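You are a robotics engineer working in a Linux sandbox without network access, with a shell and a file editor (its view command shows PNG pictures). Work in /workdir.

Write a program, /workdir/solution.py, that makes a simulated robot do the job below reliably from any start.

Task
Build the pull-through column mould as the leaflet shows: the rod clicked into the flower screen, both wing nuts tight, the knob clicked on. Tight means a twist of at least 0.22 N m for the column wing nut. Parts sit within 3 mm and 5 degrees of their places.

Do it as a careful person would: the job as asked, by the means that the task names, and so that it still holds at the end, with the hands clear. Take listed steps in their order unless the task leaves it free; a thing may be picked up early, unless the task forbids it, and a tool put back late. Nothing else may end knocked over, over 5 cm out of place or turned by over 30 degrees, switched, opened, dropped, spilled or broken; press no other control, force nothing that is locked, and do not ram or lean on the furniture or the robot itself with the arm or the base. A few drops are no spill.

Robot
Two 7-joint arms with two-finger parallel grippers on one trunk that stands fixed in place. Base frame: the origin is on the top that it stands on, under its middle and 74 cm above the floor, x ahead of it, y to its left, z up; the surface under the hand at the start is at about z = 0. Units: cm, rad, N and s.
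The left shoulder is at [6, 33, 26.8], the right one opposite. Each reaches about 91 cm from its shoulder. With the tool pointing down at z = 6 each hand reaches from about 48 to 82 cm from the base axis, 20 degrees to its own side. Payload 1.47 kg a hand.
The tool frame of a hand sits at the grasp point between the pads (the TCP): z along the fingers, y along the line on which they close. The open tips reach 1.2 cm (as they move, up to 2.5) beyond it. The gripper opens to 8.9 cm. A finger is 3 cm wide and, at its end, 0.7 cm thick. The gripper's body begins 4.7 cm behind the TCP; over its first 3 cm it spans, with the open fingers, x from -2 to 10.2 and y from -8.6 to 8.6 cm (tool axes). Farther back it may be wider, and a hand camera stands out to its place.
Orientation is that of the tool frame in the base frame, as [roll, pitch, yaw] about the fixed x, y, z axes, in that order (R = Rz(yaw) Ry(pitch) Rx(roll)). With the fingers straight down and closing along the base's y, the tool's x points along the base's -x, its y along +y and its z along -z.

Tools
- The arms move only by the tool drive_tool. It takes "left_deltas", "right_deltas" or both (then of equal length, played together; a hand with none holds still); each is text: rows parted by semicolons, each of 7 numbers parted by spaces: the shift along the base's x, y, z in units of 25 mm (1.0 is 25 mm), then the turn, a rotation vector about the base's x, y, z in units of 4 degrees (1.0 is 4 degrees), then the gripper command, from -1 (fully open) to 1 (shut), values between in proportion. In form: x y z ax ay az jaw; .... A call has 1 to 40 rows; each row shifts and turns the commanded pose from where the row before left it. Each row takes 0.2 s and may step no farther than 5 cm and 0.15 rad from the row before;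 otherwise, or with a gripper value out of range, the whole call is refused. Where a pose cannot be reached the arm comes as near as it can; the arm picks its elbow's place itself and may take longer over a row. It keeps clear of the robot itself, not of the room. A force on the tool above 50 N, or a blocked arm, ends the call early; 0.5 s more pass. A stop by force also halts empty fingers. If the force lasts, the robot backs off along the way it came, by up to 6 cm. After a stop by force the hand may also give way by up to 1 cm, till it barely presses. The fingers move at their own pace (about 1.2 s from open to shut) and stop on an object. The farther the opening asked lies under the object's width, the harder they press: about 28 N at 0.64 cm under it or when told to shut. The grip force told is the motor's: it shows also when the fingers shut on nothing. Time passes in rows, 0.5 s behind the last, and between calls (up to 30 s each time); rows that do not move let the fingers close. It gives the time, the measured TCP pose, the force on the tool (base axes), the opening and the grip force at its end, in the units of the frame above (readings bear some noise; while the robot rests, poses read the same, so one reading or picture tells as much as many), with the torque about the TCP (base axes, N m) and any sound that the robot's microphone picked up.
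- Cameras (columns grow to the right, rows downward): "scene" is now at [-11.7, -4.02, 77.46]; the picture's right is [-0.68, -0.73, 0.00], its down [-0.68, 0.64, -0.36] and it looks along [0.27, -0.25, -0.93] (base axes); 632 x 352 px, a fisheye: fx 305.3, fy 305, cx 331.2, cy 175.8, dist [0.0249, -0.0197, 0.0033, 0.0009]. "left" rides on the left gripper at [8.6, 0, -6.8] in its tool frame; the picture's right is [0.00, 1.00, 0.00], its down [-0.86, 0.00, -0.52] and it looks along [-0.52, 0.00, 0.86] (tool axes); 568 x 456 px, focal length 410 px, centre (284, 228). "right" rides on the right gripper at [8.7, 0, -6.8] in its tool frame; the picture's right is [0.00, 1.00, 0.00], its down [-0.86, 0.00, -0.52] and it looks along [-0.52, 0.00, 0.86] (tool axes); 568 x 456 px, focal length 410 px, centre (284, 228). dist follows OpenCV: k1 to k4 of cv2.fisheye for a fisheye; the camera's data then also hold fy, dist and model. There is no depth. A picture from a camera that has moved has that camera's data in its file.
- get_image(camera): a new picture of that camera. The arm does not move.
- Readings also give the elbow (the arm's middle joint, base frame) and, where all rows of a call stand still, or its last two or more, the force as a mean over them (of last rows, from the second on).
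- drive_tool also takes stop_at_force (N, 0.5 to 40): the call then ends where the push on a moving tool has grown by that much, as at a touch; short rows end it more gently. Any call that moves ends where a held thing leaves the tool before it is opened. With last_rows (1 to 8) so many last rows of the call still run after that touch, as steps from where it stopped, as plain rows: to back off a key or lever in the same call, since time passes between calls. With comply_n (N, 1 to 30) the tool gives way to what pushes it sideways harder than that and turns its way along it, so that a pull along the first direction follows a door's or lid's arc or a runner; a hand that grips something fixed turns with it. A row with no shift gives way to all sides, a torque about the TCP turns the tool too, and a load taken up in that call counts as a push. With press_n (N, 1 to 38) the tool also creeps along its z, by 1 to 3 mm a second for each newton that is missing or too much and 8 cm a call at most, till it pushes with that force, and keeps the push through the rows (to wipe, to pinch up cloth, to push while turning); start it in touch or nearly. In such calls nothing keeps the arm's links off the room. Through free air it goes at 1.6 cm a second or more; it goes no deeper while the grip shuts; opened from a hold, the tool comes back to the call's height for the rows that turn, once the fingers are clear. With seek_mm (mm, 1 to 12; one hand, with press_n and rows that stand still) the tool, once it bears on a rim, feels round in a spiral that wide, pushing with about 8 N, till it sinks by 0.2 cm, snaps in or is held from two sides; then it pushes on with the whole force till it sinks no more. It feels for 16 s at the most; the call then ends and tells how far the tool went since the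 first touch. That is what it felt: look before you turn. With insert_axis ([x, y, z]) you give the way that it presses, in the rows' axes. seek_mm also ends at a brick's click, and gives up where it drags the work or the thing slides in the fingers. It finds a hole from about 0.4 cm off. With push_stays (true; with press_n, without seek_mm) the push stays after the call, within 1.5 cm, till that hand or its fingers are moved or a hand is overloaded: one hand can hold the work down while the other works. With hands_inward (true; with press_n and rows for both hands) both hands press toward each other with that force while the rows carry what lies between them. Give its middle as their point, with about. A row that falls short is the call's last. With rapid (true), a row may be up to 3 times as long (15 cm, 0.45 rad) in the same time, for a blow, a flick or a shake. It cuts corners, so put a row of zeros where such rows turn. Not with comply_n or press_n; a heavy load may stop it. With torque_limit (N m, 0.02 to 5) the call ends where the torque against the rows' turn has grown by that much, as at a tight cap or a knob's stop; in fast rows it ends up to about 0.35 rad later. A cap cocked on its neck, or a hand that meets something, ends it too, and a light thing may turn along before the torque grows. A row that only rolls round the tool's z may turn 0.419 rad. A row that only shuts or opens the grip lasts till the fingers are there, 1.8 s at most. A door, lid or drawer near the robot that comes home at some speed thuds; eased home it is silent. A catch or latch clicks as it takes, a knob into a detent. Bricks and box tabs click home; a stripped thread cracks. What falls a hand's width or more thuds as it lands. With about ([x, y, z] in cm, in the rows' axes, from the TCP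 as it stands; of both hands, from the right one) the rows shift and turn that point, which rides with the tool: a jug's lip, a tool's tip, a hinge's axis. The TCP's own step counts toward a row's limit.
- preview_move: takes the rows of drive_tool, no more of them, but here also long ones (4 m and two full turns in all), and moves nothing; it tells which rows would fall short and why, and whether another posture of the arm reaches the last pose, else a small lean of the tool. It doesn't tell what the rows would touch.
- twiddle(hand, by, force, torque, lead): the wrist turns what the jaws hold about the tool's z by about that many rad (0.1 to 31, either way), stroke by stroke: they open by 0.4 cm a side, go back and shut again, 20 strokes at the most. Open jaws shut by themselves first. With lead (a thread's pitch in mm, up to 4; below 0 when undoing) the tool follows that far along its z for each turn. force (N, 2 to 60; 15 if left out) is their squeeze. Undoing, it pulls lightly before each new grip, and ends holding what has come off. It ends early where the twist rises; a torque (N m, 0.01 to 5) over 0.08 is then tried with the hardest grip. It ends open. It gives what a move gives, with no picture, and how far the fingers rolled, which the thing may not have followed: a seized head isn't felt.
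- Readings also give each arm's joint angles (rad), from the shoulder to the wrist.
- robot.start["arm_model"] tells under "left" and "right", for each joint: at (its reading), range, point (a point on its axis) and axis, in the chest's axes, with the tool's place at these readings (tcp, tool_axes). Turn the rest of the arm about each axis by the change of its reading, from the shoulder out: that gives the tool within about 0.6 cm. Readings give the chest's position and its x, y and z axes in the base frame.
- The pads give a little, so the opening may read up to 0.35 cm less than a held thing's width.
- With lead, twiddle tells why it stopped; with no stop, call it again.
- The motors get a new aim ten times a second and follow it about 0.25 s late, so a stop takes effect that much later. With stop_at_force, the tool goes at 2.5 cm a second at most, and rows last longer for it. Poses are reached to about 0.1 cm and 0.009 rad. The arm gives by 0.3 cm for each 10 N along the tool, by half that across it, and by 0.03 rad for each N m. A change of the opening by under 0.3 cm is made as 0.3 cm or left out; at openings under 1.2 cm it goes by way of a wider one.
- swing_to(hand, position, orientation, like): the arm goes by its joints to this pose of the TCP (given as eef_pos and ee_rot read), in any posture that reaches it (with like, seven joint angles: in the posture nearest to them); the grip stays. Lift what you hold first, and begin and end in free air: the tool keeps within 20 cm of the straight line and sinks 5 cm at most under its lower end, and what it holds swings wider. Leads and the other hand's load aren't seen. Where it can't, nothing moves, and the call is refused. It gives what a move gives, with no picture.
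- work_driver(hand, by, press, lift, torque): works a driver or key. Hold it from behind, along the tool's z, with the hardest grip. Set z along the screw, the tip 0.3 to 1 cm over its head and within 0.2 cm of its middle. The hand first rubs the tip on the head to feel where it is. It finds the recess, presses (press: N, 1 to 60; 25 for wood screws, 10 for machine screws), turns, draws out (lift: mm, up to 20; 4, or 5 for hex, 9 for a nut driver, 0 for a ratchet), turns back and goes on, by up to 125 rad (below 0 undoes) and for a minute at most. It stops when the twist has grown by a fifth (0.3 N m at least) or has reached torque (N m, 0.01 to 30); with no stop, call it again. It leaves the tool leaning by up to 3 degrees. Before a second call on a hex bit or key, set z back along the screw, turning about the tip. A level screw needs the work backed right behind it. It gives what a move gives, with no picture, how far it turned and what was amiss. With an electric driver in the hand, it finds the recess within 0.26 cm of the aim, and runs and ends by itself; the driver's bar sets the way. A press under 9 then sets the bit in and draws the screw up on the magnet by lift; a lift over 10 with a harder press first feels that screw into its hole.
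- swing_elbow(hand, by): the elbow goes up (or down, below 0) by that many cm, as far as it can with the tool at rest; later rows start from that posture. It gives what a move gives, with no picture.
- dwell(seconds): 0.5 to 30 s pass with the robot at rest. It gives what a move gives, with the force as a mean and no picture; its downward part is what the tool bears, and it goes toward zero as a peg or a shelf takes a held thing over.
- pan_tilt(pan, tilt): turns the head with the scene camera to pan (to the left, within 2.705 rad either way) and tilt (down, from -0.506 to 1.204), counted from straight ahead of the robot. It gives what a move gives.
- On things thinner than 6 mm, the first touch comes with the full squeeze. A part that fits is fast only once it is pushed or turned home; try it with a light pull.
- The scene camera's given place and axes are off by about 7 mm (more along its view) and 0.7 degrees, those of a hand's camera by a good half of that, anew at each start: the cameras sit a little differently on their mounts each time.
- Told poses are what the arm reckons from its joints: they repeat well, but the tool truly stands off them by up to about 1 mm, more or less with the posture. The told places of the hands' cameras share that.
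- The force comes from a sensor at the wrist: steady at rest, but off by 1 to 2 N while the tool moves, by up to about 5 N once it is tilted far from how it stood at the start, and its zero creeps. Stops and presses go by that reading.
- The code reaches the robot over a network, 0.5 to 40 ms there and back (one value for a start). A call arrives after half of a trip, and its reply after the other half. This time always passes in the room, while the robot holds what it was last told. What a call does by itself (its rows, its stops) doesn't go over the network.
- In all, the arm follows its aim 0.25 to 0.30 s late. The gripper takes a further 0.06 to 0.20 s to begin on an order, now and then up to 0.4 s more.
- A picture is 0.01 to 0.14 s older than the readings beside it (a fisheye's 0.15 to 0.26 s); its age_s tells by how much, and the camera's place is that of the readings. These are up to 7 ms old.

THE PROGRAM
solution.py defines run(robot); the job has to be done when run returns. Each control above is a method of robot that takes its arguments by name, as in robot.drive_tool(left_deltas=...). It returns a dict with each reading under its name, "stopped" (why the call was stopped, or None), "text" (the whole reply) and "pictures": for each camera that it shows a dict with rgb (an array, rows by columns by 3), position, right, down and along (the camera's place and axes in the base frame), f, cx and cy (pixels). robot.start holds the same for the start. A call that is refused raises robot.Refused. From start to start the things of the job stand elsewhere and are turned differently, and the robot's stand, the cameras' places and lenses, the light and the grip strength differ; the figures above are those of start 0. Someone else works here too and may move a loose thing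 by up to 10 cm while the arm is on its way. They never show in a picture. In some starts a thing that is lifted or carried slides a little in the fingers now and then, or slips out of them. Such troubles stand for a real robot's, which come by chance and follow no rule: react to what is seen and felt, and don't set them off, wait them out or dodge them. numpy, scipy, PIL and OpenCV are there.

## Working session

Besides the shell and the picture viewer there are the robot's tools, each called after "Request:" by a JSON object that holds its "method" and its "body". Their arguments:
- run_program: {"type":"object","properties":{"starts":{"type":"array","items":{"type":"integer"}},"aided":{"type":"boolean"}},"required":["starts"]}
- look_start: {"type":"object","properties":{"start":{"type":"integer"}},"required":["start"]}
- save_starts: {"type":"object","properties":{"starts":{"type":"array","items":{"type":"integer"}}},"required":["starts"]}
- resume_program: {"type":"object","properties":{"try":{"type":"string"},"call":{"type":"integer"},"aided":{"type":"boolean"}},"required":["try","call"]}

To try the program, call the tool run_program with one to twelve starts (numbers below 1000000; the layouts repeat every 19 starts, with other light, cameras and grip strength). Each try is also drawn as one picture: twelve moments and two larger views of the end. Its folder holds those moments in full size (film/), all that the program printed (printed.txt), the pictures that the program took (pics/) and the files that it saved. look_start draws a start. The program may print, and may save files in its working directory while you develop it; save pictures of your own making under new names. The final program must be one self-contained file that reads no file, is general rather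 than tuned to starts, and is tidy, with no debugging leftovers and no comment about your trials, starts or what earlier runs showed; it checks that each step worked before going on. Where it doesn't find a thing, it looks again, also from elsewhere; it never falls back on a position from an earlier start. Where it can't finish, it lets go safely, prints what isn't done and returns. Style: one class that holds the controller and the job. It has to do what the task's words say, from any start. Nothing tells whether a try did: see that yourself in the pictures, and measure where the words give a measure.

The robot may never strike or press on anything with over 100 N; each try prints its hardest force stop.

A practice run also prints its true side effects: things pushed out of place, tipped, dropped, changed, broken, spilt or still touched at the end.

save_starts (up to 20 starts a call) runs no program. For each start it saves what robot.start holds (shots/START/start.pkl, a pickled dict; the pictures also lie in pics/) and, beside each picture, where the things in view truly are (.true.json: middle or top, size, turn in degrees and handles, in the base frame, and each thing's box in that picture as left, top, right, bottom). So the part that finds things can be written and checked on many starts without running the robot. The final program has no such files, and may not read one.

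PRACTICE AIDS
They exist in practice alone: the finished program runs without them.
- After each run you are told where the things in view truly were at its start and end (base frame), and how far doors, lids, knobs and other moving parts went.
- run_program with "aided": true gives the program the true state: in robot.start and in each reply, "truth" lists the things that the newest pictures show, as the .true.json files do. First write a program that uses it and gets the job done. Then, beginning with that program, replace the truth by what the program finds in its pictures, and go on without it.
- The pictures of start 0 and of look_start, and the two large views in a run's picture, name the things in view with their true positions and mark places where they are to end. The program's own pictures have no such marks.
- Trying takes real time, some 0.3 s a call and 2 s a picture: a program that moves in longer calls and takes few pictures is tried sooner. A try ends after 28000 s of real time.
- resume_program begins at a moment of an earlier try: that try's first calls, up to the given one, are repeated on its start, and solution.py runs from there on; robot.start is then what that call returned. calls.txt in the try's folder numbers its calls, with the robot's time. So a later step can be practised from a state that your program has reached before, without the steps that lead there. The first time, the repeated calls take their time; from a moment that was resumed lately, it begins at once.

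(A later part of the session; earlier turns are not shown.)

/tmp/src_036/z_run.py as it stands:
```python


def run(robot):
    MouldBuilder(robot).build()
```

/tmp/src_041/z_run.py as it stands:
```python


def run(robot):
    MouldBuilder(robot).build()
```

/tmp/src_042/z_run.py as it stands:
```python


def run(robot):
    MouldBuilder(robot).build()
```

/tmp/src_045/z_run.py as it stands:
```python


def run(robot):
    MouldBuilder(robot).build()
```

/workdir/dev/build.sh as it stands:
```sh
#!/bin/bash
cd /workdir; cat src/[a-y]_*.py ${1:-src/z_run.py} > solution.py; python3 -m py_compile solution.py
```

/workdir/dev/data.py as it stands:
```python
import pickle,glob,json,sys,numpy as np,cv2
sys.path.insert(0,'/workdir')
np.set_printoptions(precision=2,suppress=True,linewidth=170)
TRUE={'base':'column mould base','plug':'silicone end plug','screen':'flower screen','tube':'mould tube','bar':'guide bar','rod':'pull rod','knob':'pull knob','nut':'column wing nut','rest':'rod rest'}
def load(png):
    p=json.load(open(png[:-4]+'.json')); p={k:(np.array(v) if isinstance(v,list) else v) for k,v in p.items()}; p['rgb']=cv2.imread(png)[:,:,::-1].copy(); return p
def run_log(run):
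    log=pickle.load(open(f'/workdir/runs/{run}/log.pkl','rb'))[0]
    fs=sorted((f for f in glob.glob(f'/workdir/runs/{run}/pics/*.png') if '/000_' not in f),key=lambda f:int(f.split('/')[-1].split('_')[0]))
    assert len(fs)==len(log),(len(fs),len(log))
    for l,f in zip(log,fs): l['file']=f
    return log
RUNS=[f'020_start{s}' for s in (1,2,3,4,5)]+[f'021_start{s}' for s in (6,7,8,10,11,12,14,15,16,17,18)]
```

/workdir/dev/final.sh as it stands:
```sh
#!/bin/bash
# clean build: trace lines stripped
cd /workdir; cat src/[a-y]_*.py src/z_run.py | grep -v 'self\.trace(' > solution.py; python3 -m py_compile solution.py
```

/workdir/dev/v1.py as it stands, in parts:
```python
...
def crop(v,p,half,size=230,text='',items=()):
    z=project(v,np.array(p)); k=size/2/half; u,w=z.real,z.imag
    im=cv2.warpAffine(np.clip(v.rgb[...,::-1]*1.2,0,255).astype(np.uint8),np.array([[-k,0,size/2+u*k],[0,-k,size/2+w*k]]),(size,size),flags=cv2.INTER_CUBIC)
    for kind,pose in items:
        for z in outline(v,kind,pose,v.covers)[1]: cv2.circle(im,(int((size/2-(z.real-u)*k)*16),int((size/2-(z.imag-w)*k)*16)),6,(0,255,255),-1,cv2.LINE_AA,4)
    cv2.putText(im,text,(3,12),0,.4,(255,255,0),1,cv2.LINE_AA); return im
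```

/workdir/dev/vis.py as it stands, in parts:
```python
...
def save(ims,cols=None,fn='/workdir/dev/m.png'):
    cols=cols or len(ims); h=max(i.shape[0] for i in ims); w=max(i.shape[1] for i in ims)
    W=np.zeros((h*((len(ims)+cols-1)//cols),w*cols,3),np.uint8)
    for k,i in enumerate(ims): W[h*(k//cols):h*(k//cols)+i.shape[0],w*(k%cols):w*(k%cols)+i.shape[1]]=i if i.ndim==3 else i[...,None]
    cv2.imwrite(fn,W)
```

View /workdir/dev/m.png

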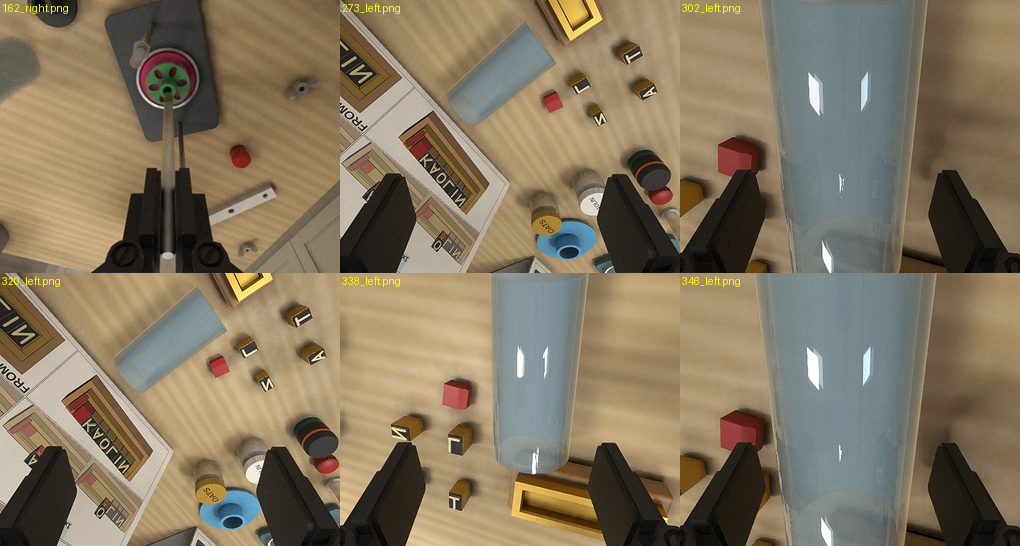

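```bash
cd /workdir; ls runs/045_start121/film; python3 - <<'E'
from PIL import Image
import glob
f=sorted(glob.glob('/workdir/runs/045_start121/film/*'))
p=sorted(glob.glob('/workdir/runs/045_start121/pics/*.png'))[3:]
W=Image.new('RGB',(1136,456+30))
for k,i in enumerate((0,4,5,7)):
    im=Image.open(f[i]); W.paste(im.crop((60,90,330,290)).resize((284,210)),(284*k,0))
for k,i in enumerate((30,32,33,35)):
    W.paste(Image.open(p[i]).resize((284,228)),(284*k,215)); print(p[i])
W.crop((0,0,1136,445)).save('/workdir/dev/m.png')
E
sed -n '145,190p' runs/045_start121/calls.txt | tr '\n' ';'
```

```text
00_0s.png
01_37s.png
02_87s.png
03_126s.png
04_175s.png
05_243s.png
06_385s.png
07_532s.png
08_663s.png
09_777s.png
10_966s.png
11_1090s.png
/workdir/runs/045_start121/pics/196_right.png
/workdir/runs/045_start121/pics/207_right.png
/workdir/runs/045_start121/pics/214_right.png
/workdir/runs/045_start121/pics/220_right.png
145 179.7 s drive_tool;146 180.5 s drive_tool;147 182.1 s drive_tool;148 183.2 s drive_tool;149 184.0 s drive_tool;150 184.1 s get_image;151 184.3 s preview_move;152 184.3 s preview_move;153 185.9 s drive_tool;154 188.7 s drive_tool;155 189.5 s drive_tool;156 190.3 s drive_tool;157 190.3 s get_image;158 191.2 s drive_tool;159 193.3 s drive_tool;160 194.1 s drive_tool;161 194.9 s drive_tool;162 195.7 s drive_tool;163 196.4 s drive_tool;164 196.5 s get_image;165 197.9 s drive_tool;166 199.5 s drive_tool;167 200.3 s drive_tool;168 200.3 s get_image;169 200.5 s preview_move;170 202.6 s drive_tool;171 203.8 s drive_tool;172 205.4 s drive_tool;173 206.8 s drive_tool;174 207.6 s drive_tool;175 207.6 s get_image;176 209.2 s drive_tool;177 210.0 s drive_tool;178 210.0 s get_image;179 213.5 s drive_tool;180 216.1 s drive_tool;181 218.0 s drive_tool;182 219.2 s swing_elbow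;183 220.0 s drive_tool;184 220.0 s get_image;185 221.6 s drive_tool;186 222.4 s drive_tool;187 222.4 s get_image;188 224.8 s drive_tool;189 225.5 s drive_tool;190 225.6 s get_image;
```

View /workdir/dev/m.png

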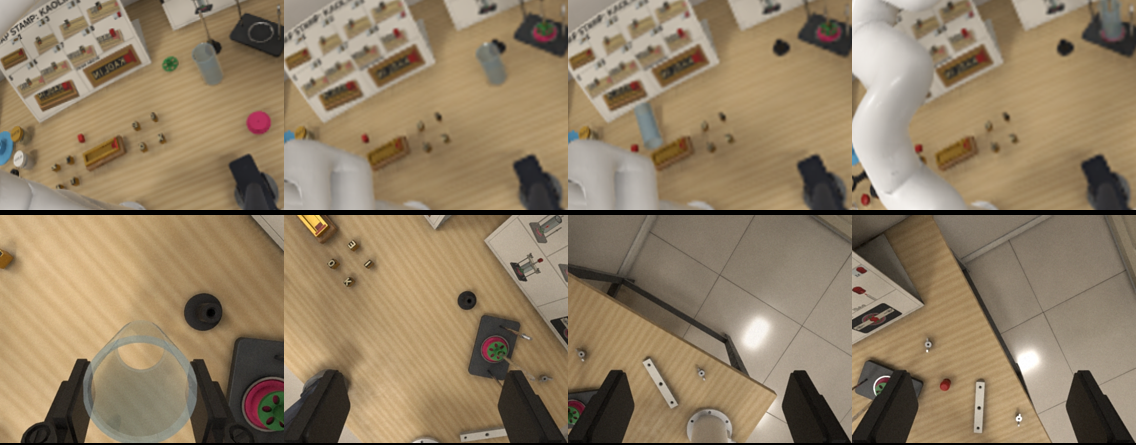

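```bash
cd /workdir; dev/build.sh dev/z_log.py
```

```text
(no output)
```

Request:
{"method": "run_program", "body": {"starts": [124,125,126,127,128,129,130,131,132,133,134,135], "aided": true}}

```text
start 124: the program ran to its end; ended at 810 s after 617 calls; force stops 0; side effects: none; picture: runs/046_start124/film.png
truly, at the start (base frame, cm): column mould base middle [33.2, -33.9, 8.5], turned -81.0 degrees; silicone end plug middle [25.8, -4.3, 1.0], turned 100.0 degrees; flower screen middle [51.7, -4.6, 1.1], turned -75.0 degrees; mould tube middle [37.9, -16.2, 6.0], turned -31.0 degrees; guide bar middle [13.3, -52.9, 0.6], turned 29.0 degrees; pull rod middle [47.1, -13.6, 9.0], turned -75.0 degrees; pull knob middle [24.8, -50.8, 1.4], turned -24.0 degrees; column wing nut middle [33.5, -53.8, 1.0], turned 0.0 degrees; letter i block middle [29.8, 6.5, 1.2], turned -90.0 degrees; rod rest middle [47.1, -13.6, 1.8], turned -75.0 degrees; letter e block middle [29.8, 12.0, 1.2], turned -90.0 degrees; letter k block middle [23.3, 6.5, 1.2], turned 90.0 degrees; letter o block middle [23.3, 12.0, 1.2], turned -90.0 degrees; soap stamp leaflet middle [56.7, 23.5, 13.3], turned -90.0 degrees; stamp holder middle [26.8, 23.5, 1.8], turned -90.0 degrees; column mould leaflet middle [62.5, -31.8, 13.3], turned -93.0 degrees
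truly, at the end (base frame, cm): column mould base middle [32.9, -33.9, 8.5], turned -86.0 degrees; silicone end plug middle [32.9, -34.0, 2.4], turned -15.0 degrees; flower screen middle [32.9, -34.0, 4.2], turned -146.0 degrees; mould tube middle [32.9, -34.0, 7.8], turned -147.0 degrees; guide bar middle [33.0, -34.0, 14.4], turned 94.0 degrees; pull rod middle [32.9, -34.0, 12.3], turned -115.0 degrees; pull knob middle [32.9, -34.0, 20.8], turned 26.0 degrees; column wing nut middle [33.4, -39.9, 16.0], turned -105.0 degrees; column wing nut middle [32.5, -28.0, 16.0], turned 15.0 degrees; stand blender shaft middle [26.8, 105.0, 9.0], turned -90.0 degrees; column mould leaflet middle [62.5, -31.8, 13.3], turned -93.0 degrees; blender stand base middle [36.8, 84.7, 1.5], turned -90.0 degrees; rod rest middle [47.1, -13.6, 1.8], turned -75.0 degrees
The mould is built.
done 8 1465

start 125: the program ran to its end; ended at 710 s after 560 calls; force stops 0; side effects: none; picture: runs/046_start125/film.png
truly, at the start (base frame, cm): column mould base middle [30.4, -7.0, 8.5], turned 177.0 degrees; silicone end plug middle [28.8, 18.6, 1.0], turned 90.0 degrees; flower screen middle [19.0, 10.9, 1.1], turned -81.0 degrees; mould tube middle [49.2, -9.6, 6.0], turned -78.0 degrees; guide bar middle [30.0, -21.1, 0.6], turned 48.0 degrees; pull rod middle [34.0, 7.7, 9.0], turned -125.0 degrees; pull knob middle [43.2, -28.0, 1.4], turned 73.0 degrees; column wing nut middle [39.8, -21.4, 1.0], turned 51.0 degrees; column wing nut middle [50.2, -20.8, 1.0], turned -64.0 degrees; column mould leaflet middle [64.2, -10.0, 13.3], turned -90.0 degrees; rod rest middle [34.0, 7.7, 1.8], turned -125.0 degrees
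truly, at the end (base frame, cm): column mould base middle [30.5, -7.4, 8.5], turned 171.0 degrees; silicone end plug middle [30.5, -7.4, 2.4], turned -9.0 degrees; flower screen middle [30.5, -7.4, 4.2], turned -140.0 degrees; mould tube middle [30.5, -7.4, 7.8], turned -102.0 degrees; guide bar middle [30.5, -7.3, 14.4], turned -9.0 degrees; pull rod middle [30.5, -7.4, 12.3], turned -149.0 degrees; pull knob middle [30.5, -7.4, 20.8], turned 107.0 degrees; column wing nut middle [24.6, -6.4, 16.0], turned -24.0 degrees; column wing nut middle [36.4, -8.3, 16.0], turned -56.0 degrees; rod rest middle [34.0, 7.7, 1.8], turned -125.0 degrees; kaolin dose jar middle [36.3, 71.5, 2.8], turned -90.0 degrees; column mould leaflet middle [64.2, -10.0, 13.3], turned -90.0 degrees
The mould is built.
done 8 1445

start 126: the program ran to its end; ended at 732 s after 557 calls; force stops 0; side effects: none; picture: runs/046_start126/film.png
truly, at the start (base frame, cm): column mould base middle [37.2, -27.3, 8.5], turned -141.0 degrees; silicone end plug middle [18.6, -14.2, 1.0], turned 10.0 degrees; flower screen middle [20.2, 4.7, 1.1], turned -68.0 degrees; mould tube middle [43.5, -3.3, 6.0], turned 85.0 degrees; guide bar middle [21.9, -28.1, 0.6], turned -78.0 degrees; pull rod middle [33.8, -10.0, 9.0], turned -116.0 degrees; pull knob middle [45.4, -14.9, 1.4], turned 163.0 degrees; column wing nut middle [37.8, -43.8, 1.0], turned 51.0 degrees; rod rest middle [33.8, -10.0, 1.8], turned -116.0 degrees; column mould leaflet middle [64.2, -20.8, 13.3], turned -88.0 degrees; letter i block middle [29.8, 16.5, 1.2], turned -90.0 degrees; letter k block middle [23.3, 16.5, 1.2], turned 90.0 degrees; letter e block middle [29.8, 22.0, 1.2], turned -90.0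 degrees; letter o block middle [23.3, 22.0, 1.2], turned -90.0 degrees; soap stamp leaflet middle [56.7, 33.5, 13.3], turned -90.0 degrees
truly, at the end (base frame, cm): column mould base middle [37.3, -27.4, 8.5], turned -146.0 degrees; silicone end plug middle [37.3, -27.4, 2.4], turned 14.0 degrees; flower screen middle [37.2, -27.4, 4.2], turned -77.0 degrees; mould tube middle [37.2, -27.4, 7.8], turned 74.0 degrees; guide bar middle [37.3, -27.5, 14.4], turned -146.0 degrees; pull rod middle [37.2, -27.4, 12.3], turned -160.0 degrees; pull knob middle [37.2, -27.4, 20.8], turned 121.0 degrees; column wing nut middle [32.3, -30.7, 16.0], turned -75.0 degrees; column wing nut middle [42.3, -24.1, 16.0], turned -79.0 degrees; column mould leaflet middle [64.2, -20.8, 13.3], turned -88.0 degrees; rod rest middle [33.8, -10.0, 1.8], turned -116.0 degrees; blender stand base middle [36.8, 94.8, 1.5], turned -90.0 degrees
The mould is built.
done 8 1500

start 127: the program ran to its end; ended at 912 s after 678 calls; force stops 0; side effects: none; picture: runs/046_start127/film.png
truly, at the start (base frame, cm): column mould base middle [34.3, -7.3, 8.5], turned -5.0 degrees; silicone end plug middle [18.1, 1.6, 1.0], turned -73.0 degrees; flower screen middle [33.8, -26.7, 1.1], turned -29.0 degrees; mould tube middle [19.5, 16.3, 6.0], turned 159.0 degrees; guide bar middle [40.3, -22.3, 0.6], turned 91.0 degrees; pull rod middle [38.6, 8.4, 9.0], turned -78.0 degrees; pull knob middle [15.6, -13.1, 1.4], turned -141.0 degrees; column wing nut middle [44.7, -34.8, 1.0], turned 119.0 degrees; column wing nut middle [45.8, -24.6, 1.0], turned -172.0 degrees; column mould leaflet middle [59.2, -10.0, 13.3], turned -90.0 degrees; rod rest middle [38.6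, 8.4, 1.8], turned -78.0 degrees
truly, at the end (base frame, cm): column mould base middle [34.4, -8.5, 8.5], turned -17.0 degrees; silicone end plug middle [34.4, -8.5, 2.4], turned -120.0 degrees; flower screen middle [34.4, -8.6, 4.2], turned -90.0 degrees; mould tube middle [34.4, -8.5, 7.8], turned 119.0 degrees; guide bar middle [34.4, -8.6, 14.4], turned 163.0 degrees; pull rod middle [34.4, -8.6, 12.3], turned -102.0 degrees; pull knob middle [34.4, -8.6, 20.8], turned -177.0 degrees; column wing nut middle [40.2, -10.3, 16.0], turned 131.0 degrees; column wing nut middle [28.7, -6.8, 16.0], turned 151.0 degrees; column mould leaflet middle [59.2, -10.0, 13.3], turned -90.0 degrees; rod rest middle [38.6, 8.4, 1.8], turned -78.0 degrees; oats dose jar middle [39.8, 71.5, 2.8], turned -90.0 degrees
Trying again: the tube slipped out of the fingers.
Trying again: the knob slipped out of the fingers.
The mould is built.
done 8 1698

start 128: the program ran to its end; ended at 743 s after 563 calls; force stops 0; side effects: none; picture: runs/046_start128/film.png
truly, at the start (base frame, cm): column mould base middle [16.7, -8.4, 8.5], turned -153.0 degrees; silicone end plug middle [19.2, 9.8, 1.0], turned 56.0 degrees; flower screen middle [34.6, 12.4, 1.1], turned -66.0 degrees; mould tube middle [35.1, -0.2, 6.0], turned -136.0 degrees; guide bar middle [20.6, -23.3, 0.6], turned 176.0 degrees; pull rod middle [44.2, -3.9, 9.0], turned -78.0 degrees; pull knob middle [39.2, -14.3, 1.4], turned 18.0 degrees; column wing nut middle [42.4, -20.1, 1.0], turned 47.0 degrees; column mould leaflet middle [59.7, -15.1, 13.3], turned -89.0 degrees; rod rest middle [44.2, -3.9, 1.8], turned -78.0 degrees; letter i block middle [24.8, 21.5, 1.2], turned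 -90.0 degrees
truly, at the end (base frame, cm): column mould base middle [16.7, -8.3, 8.5], turned -157.0 degrees; silicone end plug middle [16.6, -8.3, 2.4], turned 33.0 degrees; flower screen middle [16.6, -8.3, 4.2], turned -134.0 degrees; mould tube middle [16.6, -8.3, 7.8], turned -174.0 degrees; guide bar middle [16.7, -8.3, 14.4], turned -158.0 degrees; pull rod middle [16.6, -8.3, 12.3], turned -40.0 degrees; pull knob middle [16.6, -8.3, 20.8], turned -4.0 degrees; column wing nut middle [11.1, -10.6, 16.0], turned 7.0 degrees; column wing nut middle [22.2, -6.0, 16.0], turned -22.0 degrees
The mould is built.
done 8 1377

start 129: the program ran to its end; ended at 765 s after 571 calls; force stops 0; side effects: none; picture: runs/046_start129/film.png
truly, at the start (base frame, cm): column mould base middle [38.0, -18.7, 8.5], turned -82.0 degrees; silicone end plug middle [23.6, 4.6, 1.0], turned 120.0 degrees; flower screen middle [44.2, 5.2, 1.1], turned -6.0 degrees; mould tube middle [35.0, 2.4, 6.0], turned -127.0 degrees; guide bar middle [23.1, -14.9, 0.6], turned -87.0 degrees; pull rod middle [44.5, -4.2, 9.0], turned -72.0 degrees; pull knob middle [43.1, -48.2, 1.4], turned 60.0 degrees; column wing nut middle [48.0, -32.3, 1.0], turned 96.0 degrees; rod rest middle [44.5, -4.2, 1.8], turned -72.0 degrees; column mould leaflet middle [63.6, -23.0, 13.3], turned -86.0 degrees; letter e block middle [29.8, 22.0, 1.2], turned -90.0 degrees; soap stamp leaflet middle [56.7, 33.5, 13.3], turned -90.0 degrees; letter k block middle [23.3, 16.5, 1.2], turned 90.0 degrees
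truly, at the end (base frame, cm): column mould base middle [37.4, -19.0, 8.5], turned -90.0 degrees; silicone end plug middle [37.4, -19.0, 2.4], turned 102.0 degrees; flower screen middle [37.3, -19.0, 4.2], turned -36.0 degrees; mould tube middle [37.3, -19.0, 7.8], turned -97.0 degrees; guide bar middle [37.4, -19.0, 14.4], turned -90.0 degrees; pull rod middle [37.3, -19.0, 12.3], turned -87.0 degrees; pull knob middle [37.3, -19.0, 20.8], turned 105.0 degrees; column wing nut middle [37.4, -25.0, 16.0], turned 116.0 degrees; column wing nut middle [37.4, -13.0, 16.0], turned 136.0 degrees; column mould leaflet middle [63.6, -23.0, 13.3], turned -86.0 degrees; rod rest middle [44.5, -4.2, 1.8], turned -72.0 degrees; holder arm middle [35.3, 73.3, 0.7], turned -180.0 degrees; blender stand base middle [36.8, 94.8, 1.5], turned -90.0 degrees
The mould is built.
done 8 1384

start 130: the program ran to its end; ended at 757 s after 589 calls; force stops 0; side effects: none; picture: runs/046_start130/film.png
truly, at the start (base frame, cm): column mould base middle [36.1, -9.2, 8.5], turned 2.0 degrees; silicone end plug middle [21.1, -0.6, 1.0], turned -124.0 degrees; flower screen middle [35.3, 4.7, 1.1], turned 48.0 degrees; mould tube middle [42.0, 15.5, 6.0], turned 159.0 degrees; guide bar middle [55.6, -31.3, 0.6], turned 10.0 degrees; pull rod middle [45.7, 2.1, 9.0], turned -100.0 degrees; pull knob middle [43.3, -19.5, 1.4], turned 83.0 degrees; column wing nut middle [18.8, -15.7, 1.0], turned -118.0 degrees; column wing nut middle [30.4, -27.7, 1.0], turned 41.0 degrees; column mould leaflet middle [61.5, -5.2, 13.3], turned -91.0 degrees; rod rest middle [45.7, 2.1, 1.8], turned -100.0 degrees
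truly, at the end (base frame, cm): column mould base middle [36.1, -9.4, 8.5], turned -2.0 degrees; silicone end plug middle [36.1, -9.4, 2.4], turned -163.0 degrees; flower screen middle [36.1, -9.4, 4.2], turned 0.0 degrees; mould tube middle [36.2, -9.4, 7.8], turned 113.0 degrees; guide bar middle [36.2, -9.3, 14.4], turned -2.0 degrees; pull rod middle [36.1, -9.4, 12.3], turned -117.0 degrees; pull knob middle [36.1, -9.4, 20.8], turned -174.0 degrees; column wing nut middle [42.1, -9.6, 16.0], turned 127.0 degrees; column wing nut middle [30.2, -9.2, 16.0], turned -34.0 degrees; column mould leaflet middle [61.5, -5.2, 13.3], turned -91.0 degrees; rod rest middle [45.7, 2.1, 1.8], turned -100.0 degrees
The mould is built.
done 8 1413

start 131: the program ran to its end; ended at 750 s after 581 calls; force stops 0; side effects: none; picture: runs/046_start131/film.png
truly, at the start (base frame, cm): column mould base middle [43.8, -33.5, 8.5], turned -79.0 degrees; silicone end plug middle [35.6, 7.2, 1.0], turned 145.0 degrees; flower screen middle [47.8, -3.2, 1.1], turned -160.0 degrees; mould tube middle [28.9, -5.1, 6.0], turned -137.0 degrees; guide bar middle [27.8, -22.2, 0.6], turned 177.0 degrees; pull rod middle [41.4, -12.5, 9.0], turned -80.0 degrees; pull knob middle [14.6, -24.5, 1.4], turned 73.0 degrees; column wing nut middle [31.5, -31.3, 1.0], turned -3.0 degrees; column wing nut middle [20.1, -14.0, 1.0], turned 111.0 degrees; rod rest middle [41.4, -12.5, 1.8], turned -80.0 degrees; column mould leaflet middle [64.2, -20.0, 13.3], turned -90.0 degrees; letter k block middle [23.3, 16.5, 1.2], turned 90.0 degrees; letter e block middle [29.8, 22.0, 1.2], turned -90.0 degrees; letter o block middle [23.3, 22.0, 1.2], turned -90.0 degrees
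truly, at the end (base frame, cm): column mould base middle [43.7, -33.5, 8.5], turned -81.0 degrees; silicone end plug middle [43.7, -33.5, 2.4], turned 33.0 degrees; flower screen middle [43.7, -33.5, 4.2], turned -137.0 degrees; mould tube middle [43.7, -33.5, 7.8], turned 111.0 degrees; guide bar middle [43.7, -33.5, 14.4], turned 99.0 degrees; pull rod middle [43.7, -33.5, 12.3], turned -113.0 degrees; pull knob middle [43.7, -33.5, 20.8], turned 22.0 degrees; column wing nut middle [44.7, -39.4, 16.0], turned -70.0 degrees; column wing nut middle [42.8, -27.6, 16.0], turned -70.0 degrees; column mould leaflet middle [64.2, -20.0, 13.3], turned -90.0 degrees; rod rest middle [41.4, -12.5, 1.8], turned -80.0 degrees; holder arm middle [35.3, 73.3, 0.7], turned -180.0 degrees; blender stand base middle [36.8, 94.8, 1.5], turned -90.0 degrees
The mould is built.
done 8 1407

start 132: the program ran to its end; ended at 981 s after 751 calls; force stops 0; side effects: none; picture: runs/046_start132/film.png
truly, at the start (base frame, cm): column mould base middle [15.3, 1.2, 8.5], turned 3.0 degrees; silicone end plug middle [16.7, -15.0, 1.0], turned -30.0 degrees; flower screen middle [13.5, 11.3, 1.1], turned 156.0 degrees; mould tube middle [39.4, 6.6, 6.0], turned -106.0 degrees; guide bar middle [35.3, -32.2, 0.6], turned -159.0 degrees; pull rod middle [28.3, -8.8, 9.0], turned -79.0 degrees; pull knob middle [14.7, -24.0, 1.4], turned 90.0 degrees; column wing nut middle [41.5, -21.0, 1.0], turned -48.0 degrees; column mould leaflet middle [57.4, -15.5, 13.3], turned -93.0 degrees; rod rest middle [28.3, -8.8, 1.8], turned -79.0 degrees; letter i block middle [24.8, 26.5, 1.2], turned -90.0 degrees
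truly, at the end (base frame, cm): column mould base middle [15.5, 0.5, 8.5], turned -6.0 degrees; silicone end plug middle [15.5, 0.5, 2.4], turned -66.0 degrees; flower screen middle [15.5, 0.4, 4.2], turned 103.0 degrees; mould tube middle [15.5, 0.4, 7.8], turned 7.0 degrees; guide bar middle [15.4, 0.5, 14.4], turned 174.0 degrees; pull rod middle [15.5, 0.4, 12.3], turned -58.0 degrees; pull knob middle [15.5, 0.4, 20.8], turned 85.0 degrees; column wing nut middle [21.4, -0.1, 16.0], turned 157.0 degrees; column wing nut middle [9.5, 1.1, 16.0], turned 116.0 degrees; rod rest middle [28.4, -8.8, 1.8], turned -79.0 degrees; letter k block middle [18.3, 26.5, 1.2], turned 90.0 degrees
Trying again: the right hand cannot bring the second nut to the mould.
The mould is built.
done 8 1730

start 133: the program ran to its end; ended at 840 s after 605 calls; force stops 0; side effects: none; picture: runs/046_start133/film.png
truly, at the start (base frame, cm): column mould base middle [38.9, -21.7, 8.5], turned -66.0 degrees; silicone end plug middle [14.7, -19.4, 1.0], turned 129.0 degrees; flower screen middle [24.1, -10.0, 1.1], turned 160.0 degrees; mould tube middle [38.2, 9.7, 6.0], turned -138.0 degrees; guide bar middle [39.7, -39.1, 0.6], turned -5.0 degrees; pull rod middle [38.5, -3.7, 9.0], turned -62.0 degrees; pull knob middle [50.2, -24.6, 1.4], turned -151.0 degrees; column wing nut middle [28.5, -40.4, 1.0], turned -168.0 degrees; rod rest middle [38.5, -3.7, 1.8], turned -62.0 degrees; letter i block middle [29.8, 16.5, 1.2], turned -90.0 degrees; column mould leaflet middle [63.2, -25.3, 13.3], turned -90.0 degrees; letter e block middle [29.8, 22.0, 1.2], turned -90.0 degrees; letter k block middle [23.3, 16.5, 1.2], turned 90.0 degrees; soap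 stamp leaflet middle [56.7, 33.5, 13.3], turned -90.0 degrees; letter o block middle [23.3, 22.0, 1.2], turned -90.0 degrees
truly, at the end (base frame, cm): column mould base middle [39.0, -21.6, 8.5], turned -68.0 degrees; silicone end plug middle [39.0, -21.6, 2.4], turned 166.0 degrees; flower screen middle [39.0, -21.7, 4.2], turned 157.0 degrees; mould tube middle [39.0, -21.6, 7.8], turned 95.0 degrees; guide bar middle [39.0, -21.7, 14.4], turned -68.0 degrees; pull rod middle [39.0, -21.7, 12.3], turned -85.0 degrees; pull knob middle [39.0, -21.7, 20.8], turned 6.0 degrees; column wing nut middle [36.7, -16.1, 16.0], turned 153.0 degrees; column wing nut middle [41.3, -27.2, 16.0], turned 108.0 degrees; column mould leaflet middle [63.2, -25.3, 13.3], turned -90.0 degrees; rod rest middle [38.5, -3.7, 1.8], turned -62.0 degrees; blender stand base middle [36.8, 94.7, 1.5], turned -90.0 degrees
The mould is built.
done 8 1587

start 134: the program ran to its end; ended at 806 s after 595 calls; force stops 0; side effects: none; picture: runs/046_start134/film.png
truly, at the start (base frame, cm): column mould base middle [36.6, -22.1, 8.5], turned -94.0 degrees; silicone end plug middle [12.0, -19.5, 1.0], turned 147.0 degrees; flower screen middle [48.6, -20.4, 1.1], turned -41.0 degrees; mould tube middle [31.7, 10.9, 6.0], turned 99.0 degrees; guide bar middle [47.1, -43.4, 0.6], turned 178.0 degrees; pull rod middle [33.2, -3.1, 9.0], turned -92.0 degrees; pull knob middle [47.6, -13.2, 1.4], turned -4.0 degrees; rod rest middle [33.2, -3.1, 1.8], turned -92.0 degrees; column mould leaflet middle [65.1, -14.3, 13.3], turned -90.0 degrees; letter i block middle [29.8, 16.5, 1.2], turned -90.0 degrees; letter k block middle [23.3, 16.5, 1.2], turned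 90.0 degrees; letter e block middle [29.8, 22.0, 1.2], turned -90.0 degrees; letter o block middle [23.3, 22.0, 1.2], turned -90.0 degrees
truly, at the end (base frame, cm): column mould base middle [36.5, -22.1, 8.5], turned -99.0 degrees; silicone end plug middle [36.5, -22.2, 2.4], turned 138.0 degrees; flower screen middle [36.4, -22.2, 4.2], turned -111.0 degrees; mould tube middle [36.5, -22.2, 7.8], turned 45.0 degrees; guide bar middle [36.5, -22.2, 14.4], turned -99.0 degrees; pull rod middle [36.4, -22.2, 12.3], turned -131.0 degrees; pull knob middle [36.4, -22.2, 20.8], turned -44.0 degrees; column wing nut middle [35.6, -28.1, 16.0], turned -60.0 degrees; column wing nut middle [37.4, -16.2, 16.0], turned 123.0 degrees; column mould leaflet middle [65.1, -14.3, 13.3], turned -90.0 degrees; rod rest middle [33.2, -3.1, 1.8], turned -92.0 degrees; blender stand base middle [36.8, 94.8, 1.5], turned -90.0 degrees
The mould is built.
done 8 1460

start 135: the program ran to its end; ended at 715 s after 536 calls; force stops 0; side effects: none; picture: runs/046_start135/film.png
truly, at the start (base frame, cm): column mould base middle [32.0, -8.8, 8.5], turned 126.0 degrees; silicone end plug middle [39.8, 21.3, 1.0], turned 64.0 degrees; flower screen middle [32.3, 5.3, 1.1], turned -157.0 degrees; mould tube middle [30.5, 16.0, 6.0], turned 14.0 degrees; guide bar middle [15.6, -24.4, 0.6], turned -175.0 degrees; pull rod middle [45.2, -3.9, 9.0], turned -100.0 degrees; pull knob middle [36.1, -22.7, 1.4], turned -157.0 degrees; column wing nut middle [46.9, -13.2, 1.0], turned 148.0 degrees; column mould leaflet middle [64.5, -12.1, 13.3], turned -92.0 degrees; rod rest middle [45.2, -3.9, 1.8], turned -100.0 degrees
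truly, at the end (base frame, cm): column mould base middle [32.0, -8.8, 8.5], turned 124.0 degrees; silicone end plug middle [32.0, -8.8, 2.4], turned -22.0 degrees; flower screen middle [31.9, -8.9, 4.2], turned -124.0 degrees; mould tube middle [32.0, -8.8, 7.8], turned 78.0 degrees; guide bar middle [32.0, -8.9, 14.4], turned -56.0 degrees; pull rod middle [31.9, -8.9, 12.3], turned -97.0 degrees; pull knob middle [31.9, -8.9, 20.8], turned -138.0 degrees; column wing nut middle [35.3, -13.8, 16.0], turned -43.0 degrees; column wing nut middle [28.6, -3.8, 16.0], turned -14.0 degrees; rod rest middle [45.2, -3.9, 1.8], turned -100.0 degrees; kaolin dose jar middle [36.3, 71.5, 2.8], turned -90.0 degrees; column mould leaflet middle [64.5, -12.1, 13.3], turned -92.0 degrees
The mould is built.
done 8 1334
```

```bash
cd /workdir/dev; ./final.sh; python3 t55.py 046
```

```text
046_start124 | 79:0.94(b4) | 79:0.97(b1)
046_start125 | 77:0.92(b1) | 75:0.93(b5)
046_start126 | 82:0.95(b3) | 80:0.96(b2)
046_start127 | 77:1.01(b0) | 71:0.80(b12)
046_start128 | 75:1.02(b2) | 76:0.93(b1)
046_start129 | 75:0.90(b7) | 78:0.98(b1)
046_start130 | 82:0.98(b1) | 76:0.96(b3)
046_start131 | 79:0.91(b1) | 79:0.95(b1)
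046_start132 | 77:0.99(b1) | 75:0.81(b8)
046_start133 | 80:0.98(b0) | 78:0.93(b2)
046_start134 | 79:0.95(b3) | 81:0.96(b2)
046_start135 | 78:0.96(b2) | 77:0.97(b0)
```

```bash
cd /workdir/dev; python3 - <<'E'
import pickle,numpy as np
log,steps,mount,wood,states=pickle.load(open('../runs/046_start132/log.pkl','rb'))
print([(c,n) for c,n,_ in states])
c0=[c for c,n,_ in states if n=='second nut']
y=lambda p:round(np.degrees(np.arctan2(p[1,0],p[0,0])))
for s in steps:
    if c0[0]<=s['call']<=c0[1]+60 and (s.get('trace') or s['stopped']):
        print(s['call'],s['t'],s['hand'],s['tool'][:3,3].round(1),y(s['tool']),s['w'],(s['stopped'] or '')[:20],[[(round(float(x),2) if isinstance(x,float) else x[:3,3].round(1).tolist() if isinstance(x,np.ndarray) else x) for x in t] for t in s.get('trace',[])])
E
cat traces.py | head -30
```

```text
[(45, 'plug'), (82, 'screen'), (117, 'rod'), (157, 'tube'), (198, 'bar'), (232, 'first nut'), (377, 'second nut'), (545, 'second nut'), (683, 'knob')]
384 496.0 right [ 35.2 -23.9   6.9] 140 3.56  [['check', 'second nut', 0.58, [36.1, -24.8, 0.0]]]
391 501.5 right [ 35.3 -24.1   3.1] 145 3.56  [['check', 'second nut', 0.63, [36.1, -24.7, 0.0]]]
395 505.3 right [ 35.3 -24.1   7.6] 145 1.61  [['held', 'second nut', 0.61, [36.1, -24.7, 4.5]]]
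400 513.3 right [10.3  1.4 24. ] 17 1.61  [['held', 'second nut', 0.67, [9.3, 1.1, 20.9]], ['check', 'base', 0.25, [15.2, 1.0, 0.0]]]
407 521.5 right [ 8.5  3.  42.4] 86 1.61  [['find', 'base', 0.2, [14.9, 1.2, 0.0]]]
418 536.8 right [ 32.  -50.1  42.4] -34 1.61  [['find', 'base', 0.0, None]]
424 542.3 right [ 48.2 -39.3  42.4] -9 1.61  [['find', 'base', 0.0, None]]
430 547.8 right [ 28.9 -18.3  42.5] 33 1.61  [['find', 'base', 0.3, [15.3, 1.5, 0.0]]]
432 549.4 right [ 28.9 -18.3  42.5] 33 1.61  [['held', 'second nut', 0.61, [30.3, -17.4, 39.6]]]
437 555.1 right [10.3  1.7 24.1] 17 1.61  [['held', 'second nut', 0.68, [9.3, 1.4, 21.0]], ['check', 'base', 0.33, [15.2, 1.1, 0.0]]]
445 564.3 right [ 8.6  3.4 42.5] 86 1.61  [['find', 'base', 0.21, [15.1, 1.2, 0.0]]]
455 578.5 right [ 32.  -50.1  42.4] -33 1.61  [['find', 'base', 0.0, None]]
461 584.0 right [ 48.2 -39.3  42.4] -9 1.61  [['find', 'base', 0.0, None]]
467 589.3 right [ 28.9 -18.3  42.4] 33 1.61  [['find', 'base', 0.31, [15.3, 1.6, 0.0]]]
469 591.0 right [ 28.9 -18.3  42.4] 33 1.61  [['held', 'second nut', 0.63, [30.3, -17.4, 39.6]]]
475 597.6 right [10.3  1.7 24.1] 17 1.61  [['held', 'second nut', 0.68, [9.3, 1.4, 20.9]], ['check', 'base', 0.34, [15.2, 1.2, 0.0]]]
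482 605.8 right [ 8.5  3.4 42.5] 86 1.61  [['find', 'base', 0.2, [15.1, 1.2, 0.0]]]
492 619.8 right [ 32.1 -50.2  42.4] -34 1.61  [['find', 'base', 0.0, None]]
498 625.4 right [ 48.2 -39.3  42.5] -9 1.61  [['find', 'base', 0.0, None]]
505 631.9 right [ 28.9 -18.3  42.4] 33 1.61  [['find', 'base', 0.3, [15.3, 1.5, 0.0]]]
516 648.6 right [36.7  4.7  3.1] 45 1.61 stopped in row 22 (r [['gap', 'second nut', 0.02]]
520 652.3 right [37.3  5.4  6.4] 45 2.79  [['check', 'second nut', 0.64, [36.0, 4.0, 0.0]]]
528 662.2 right [30.6  8.3 42.5] 59 8.87  [['find', 'second nut', 0.44, [35.8, 4.1, 0.0]]]
544 686.9 right [35.9  4.1 31. ] -174 8.87  [['examine', 'second nut', 0.54, [35.9, 4.0, 0.0]], ['grip', 'second nut', (26, 0.0), False]]
551 700.0 right [36.7  4.8  6.9] 45 3.63  [['check', 'second nut', 0.59, [35.9, 4.0, 0.0]]]
556 703.9 right [36.7  4.7  3.2] 46 3.63  [['check', 'second nut', 0.61, [35.9, 4.0, 0.0]]]
560 707.9 right [36.7  4.7  7.6] 46 1.61  [['held', 'second nut', 0.63, [36.0, 3.9, 4.5]]]
565 714.0 right [10.4  1.6 24.1] 17 1.61  [['held', 'second nut', 0.68, [9.3, 1.3, 21.0]], ['check', 'base', 0.36, [15.3, 1.3, 0.0]]]
569 716.5 right [10.3  1.3 21.4] 19 1.61  [['held', 'second nut', 0.66, [9.3, 1.0, 18.2]], ['check', 'base', 0.32, [15.3, 1.3, 0.0]]]
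572 720.4 right [10.2  1.3 18.7] 19 1.61 stopped in row 11 (r [['gap', 'second nut', 0.01]]
575 723.3 right [10.3  1.3 22.4] 19 2.79  [['check', 'second nut', 0.6, [9.2, 0.9, 15.6]]]
580 727.6 right [ 9.3  0.9 21.3] 18 4.8  [['check', 'second nut', 0.73, [9.2, 0.9, 15.5]]]
import pickle,numpy as np,sys,glob
sys.path.insert(0,'/workdir')
for pat in sys.argv[1:]:
  for r in sorted(glob.glob(f'/workdir/runs/{pat}*')):
    try: steps=pickle.load(open(f'{r}/log.pkl','rb'))[1]
    except Exception: continue
    out=[]
    for s in steps:
        for t in s.get('trace',[]):
            k=t[0]
            if k=='grip': out.append(f"\n  {t[1]} {s['hand'][0]}{tuple(map(float,t[2]))}{'R' if t[3] else ''} t{s['t']:.0f}")
            elif k=='check': out.append(f"{t[1][:2]}{t[2]*100:.0f}")
            elif k=='held': out.append(f"h{t[2]*100:.0f}")
            elif k=='gap': out.append(f"gap{t[2]:.2f}")
            elif k=='tight': out.append(f"tight{t[1]:.0f}/{t[2]:.2f}")
            elif k=='strokes': out.append(f"str{t[1]}")
            elif k=='push': out.append(f"push{s['F'][2]:.0f}")
            elif k=='seat': out.append(f"[{t[2]} {t[1][:2]}{t[3]*100:.0f}/{t[4]:.1f}]")
            elif k=='examine': out.append(f"X{t[2]*100:.0f}/{np.degrees(np.arccos(min(1,t[3][2,2]))):.0f}")
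            elif k=='find': out.append(f"F{t[1][:2]}{t[2]*100:.0f}")
    print(r.split('/')[-1],*[o.replace('.0,',',').replace('.0)',')').replace(', ',',') for o in out])
```

```bash
cd /workdir/dev; ./build.sh dev/z_log.py; cat t52.py; cat v1.py; python3 t52.py 046_start132 base 513.3 555.1 714.0 && echo OK
```

```text
# t52.py RUN kind t... : draws the traced fit of the looks nearest to the times
from v1 import *
np.set_printoptions(precision=2,suppress=True,linewidth=200)
r,kind=sys.argv[1:3]; ims=[]
log,steps,mount,wood,states=new_log(r)
for t in map(float,sys.argv[3:]):
    l=min((l for l in log if any(x[0] in('check','held','examine') and kind_of(x[1])==kind for x in steps[l['step']].get('trace',[]))),key=lambda l:abs(l['t']-t)); v=mk(l,mount[l['hand']],wood[l['hand']])
    x=[x for x in steps[l['step']]['trace'] if x[0] in('check','held','examine') and kind_of(x[1])==kind][0]
    print(l['t'],x[:3],middle_of(kind,x[3]),tilt_of(x[3]),[(o['centre'],o['yaw'],o['tilt']) for o in l['truth'] if o['name']==TRUE[kind]],l['tool'][:3,3],heading_of(l['tool']))
    ims.append(draw(v,[(kind,x[3],v.covers)],size=400,text=str(l['t'])))
save(ims,3)
import sys; sys.path.insert(0,'/workdir/dev')
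from data import *
from solution import *
from vis import save
def truths(ls,kind):
    T={tuple(o['centre']):o for l in ls for o in l['truth'] if o['name']==TRUE[kind]}
    h={'base':17,'rest':3.5}.get(kind) or PARTS[kind].height
    return [upright(*o['centre'][:2],o['foot_top_z'][0] if o['tilt']<1 else o['centre'][2]-h/2,o['yaw']) for o in T.values()]
def truth(l,kind,near=None):
    return min(truths([l],kind),key=lambda p:np.linalg.norm((p-(l['tool'] if near is None else near))[:3,3]),default=None)
def mk(l,mount,wood=None):
    p=load(l['file']); v=make_view(p,mount,l['tool'],l['w']); v.rgb=p['rgb']
    if wood is not None: balance(v,wood)
    return v
def draw(view,items,half=None,size=450,gain=1.25,text=''):
    pts=[outline(view,k,p,c)[1] for k,p,c in items]; a=pts[0] if len(pts[0]) else np.array([284+228j])
    u,v=(a.real.min()+a.real.max())/2,(a.imag.min()+a.imag.max())/2; half=half or max(np.ptp(a.real),np.ptp(a.imag))*.58+4; k=size/2/half
    im=cv2.warpAffine(np.clip(view.rgb[...,::-1]*gain,0,255).astype(np.uint8),np.array([[-k,0,size/2+u*k],[0,-k,size/2+v*k]]),(size,size),flags=cv2.INTER_CUBIC)
    for a,col in zip(pts,[(0,255,255),(255,255,0),(255,0,255)]*9):
        for z in a: cv2.circle(im,(int((size/2-(z.real-u)*k)*16),int((size/2-(z.imag-v)*k)*16)),12,col,-1,cv2.LINE_AA,4)
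    cv2.putText(im,text,(3,14),0,.45,(0,255,0),1,cv2.LINE_AA)
    return im
def cals():
    c=pickle.load(open('/tmp/cal0.pkl','rb')); c.update(pickle.load(open('/tmp/cal1.pkl','rb'))); return c
def new_log(run):
    log,steps,mount,wood,states=pickle.load(open(f'/workdir/runs/{run}/log.pkl','rb'))
    fs=sorted((f for f in glob.glob(f'/workdir/runs/{run}/pics/*.png') if '/000_' not in f),key=lambda f:int(f.split('/')[-1].split('_')[0]))
    assert len(fs)==len(log),(len(fs),len(log))
    for l,f in zip(log,fs): l['file']=f
    return log,steps,mount,wood,states
def drops():
    for r in sorted(glob.glob('/workdir/runs/023*')):
        r=r.split('/')[-1]; log,steps,mount,wood,states=new_log(r)
        for name in dict.fromkeys(l['drop'] for l in log if 'drop' in l):
            L=[l for l in log if l.get('drop')==name]; k=kind_of(name)
            c=[o for l in L[2:] for o in l['truth'] if o['name']==TRUE[k]]
            if not c: continue
            o=min(c,key=lambda o:np.linalg.norm(o['centre'][:2]-L[2]['tool'][:2,3]))
            if o['centre'][2]>0: yield SimpleNamespace(run=r,name=name,kind=k,L=L,o=o,state=pickle.loads(states[-1][2]),views=lambda L=L,mount=mount,wood=wood:[mk(l,mount['right'],wood['right']) for l in L])
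def crop(v,p,half,size=230,text='',items=()):
    z=project(v,np.array(p)); k=size/2/half; u,w=z.real,z.imag
    im=cv2.warpAffine(np.clip(v.rgb[...,::-1]*1.2,0,255).astype(np.uint8),np.array([[-k,0,size/2+u*k],[0,-k,size/2+w*k]]),(size,size),flags=cv2.INTER_CUBIC)
    for kind,pose in items:
        for z in outline(v,kind,pose,v.covers)[1]: cv2.circle(im,(int((size/2-(z.real-u)*k)*16),int((size/2-(z.imag-w)*k)*16)),6,(0,255,255),-1,cv2.LINE_AA,4)
    cv2.putText(im,text,(3,12),0,.4,(255,255,0),1,cv2.LINE_AA); return im
513.3 ('check', 'base', np.float64(0.2539673286716084)) [15.21  0.99  8.5 ] 0.0 [([15.3, 1.2, 8.5], 2.0, 0)] [10.31  1.4  24.05] -163.01613370333752
555.1 ('check', 'base', np.float64(0.3271500228080965)) [15.22  1.15  8.5 ] 0.0 [([15.3, 1.2, 8.5], 2.0, 0)] [10.26  1.68 24.1 ] -162.90154214431135
714.0 ('check', 'base', np.float64(0.35880337428283215)) [15.26  1.29  8.5 ] 0.0 [([15.3, 1.2, 8.5], 2.0, 0)] [10.36  1.63 24.09] -162.89324765118175
OK
```

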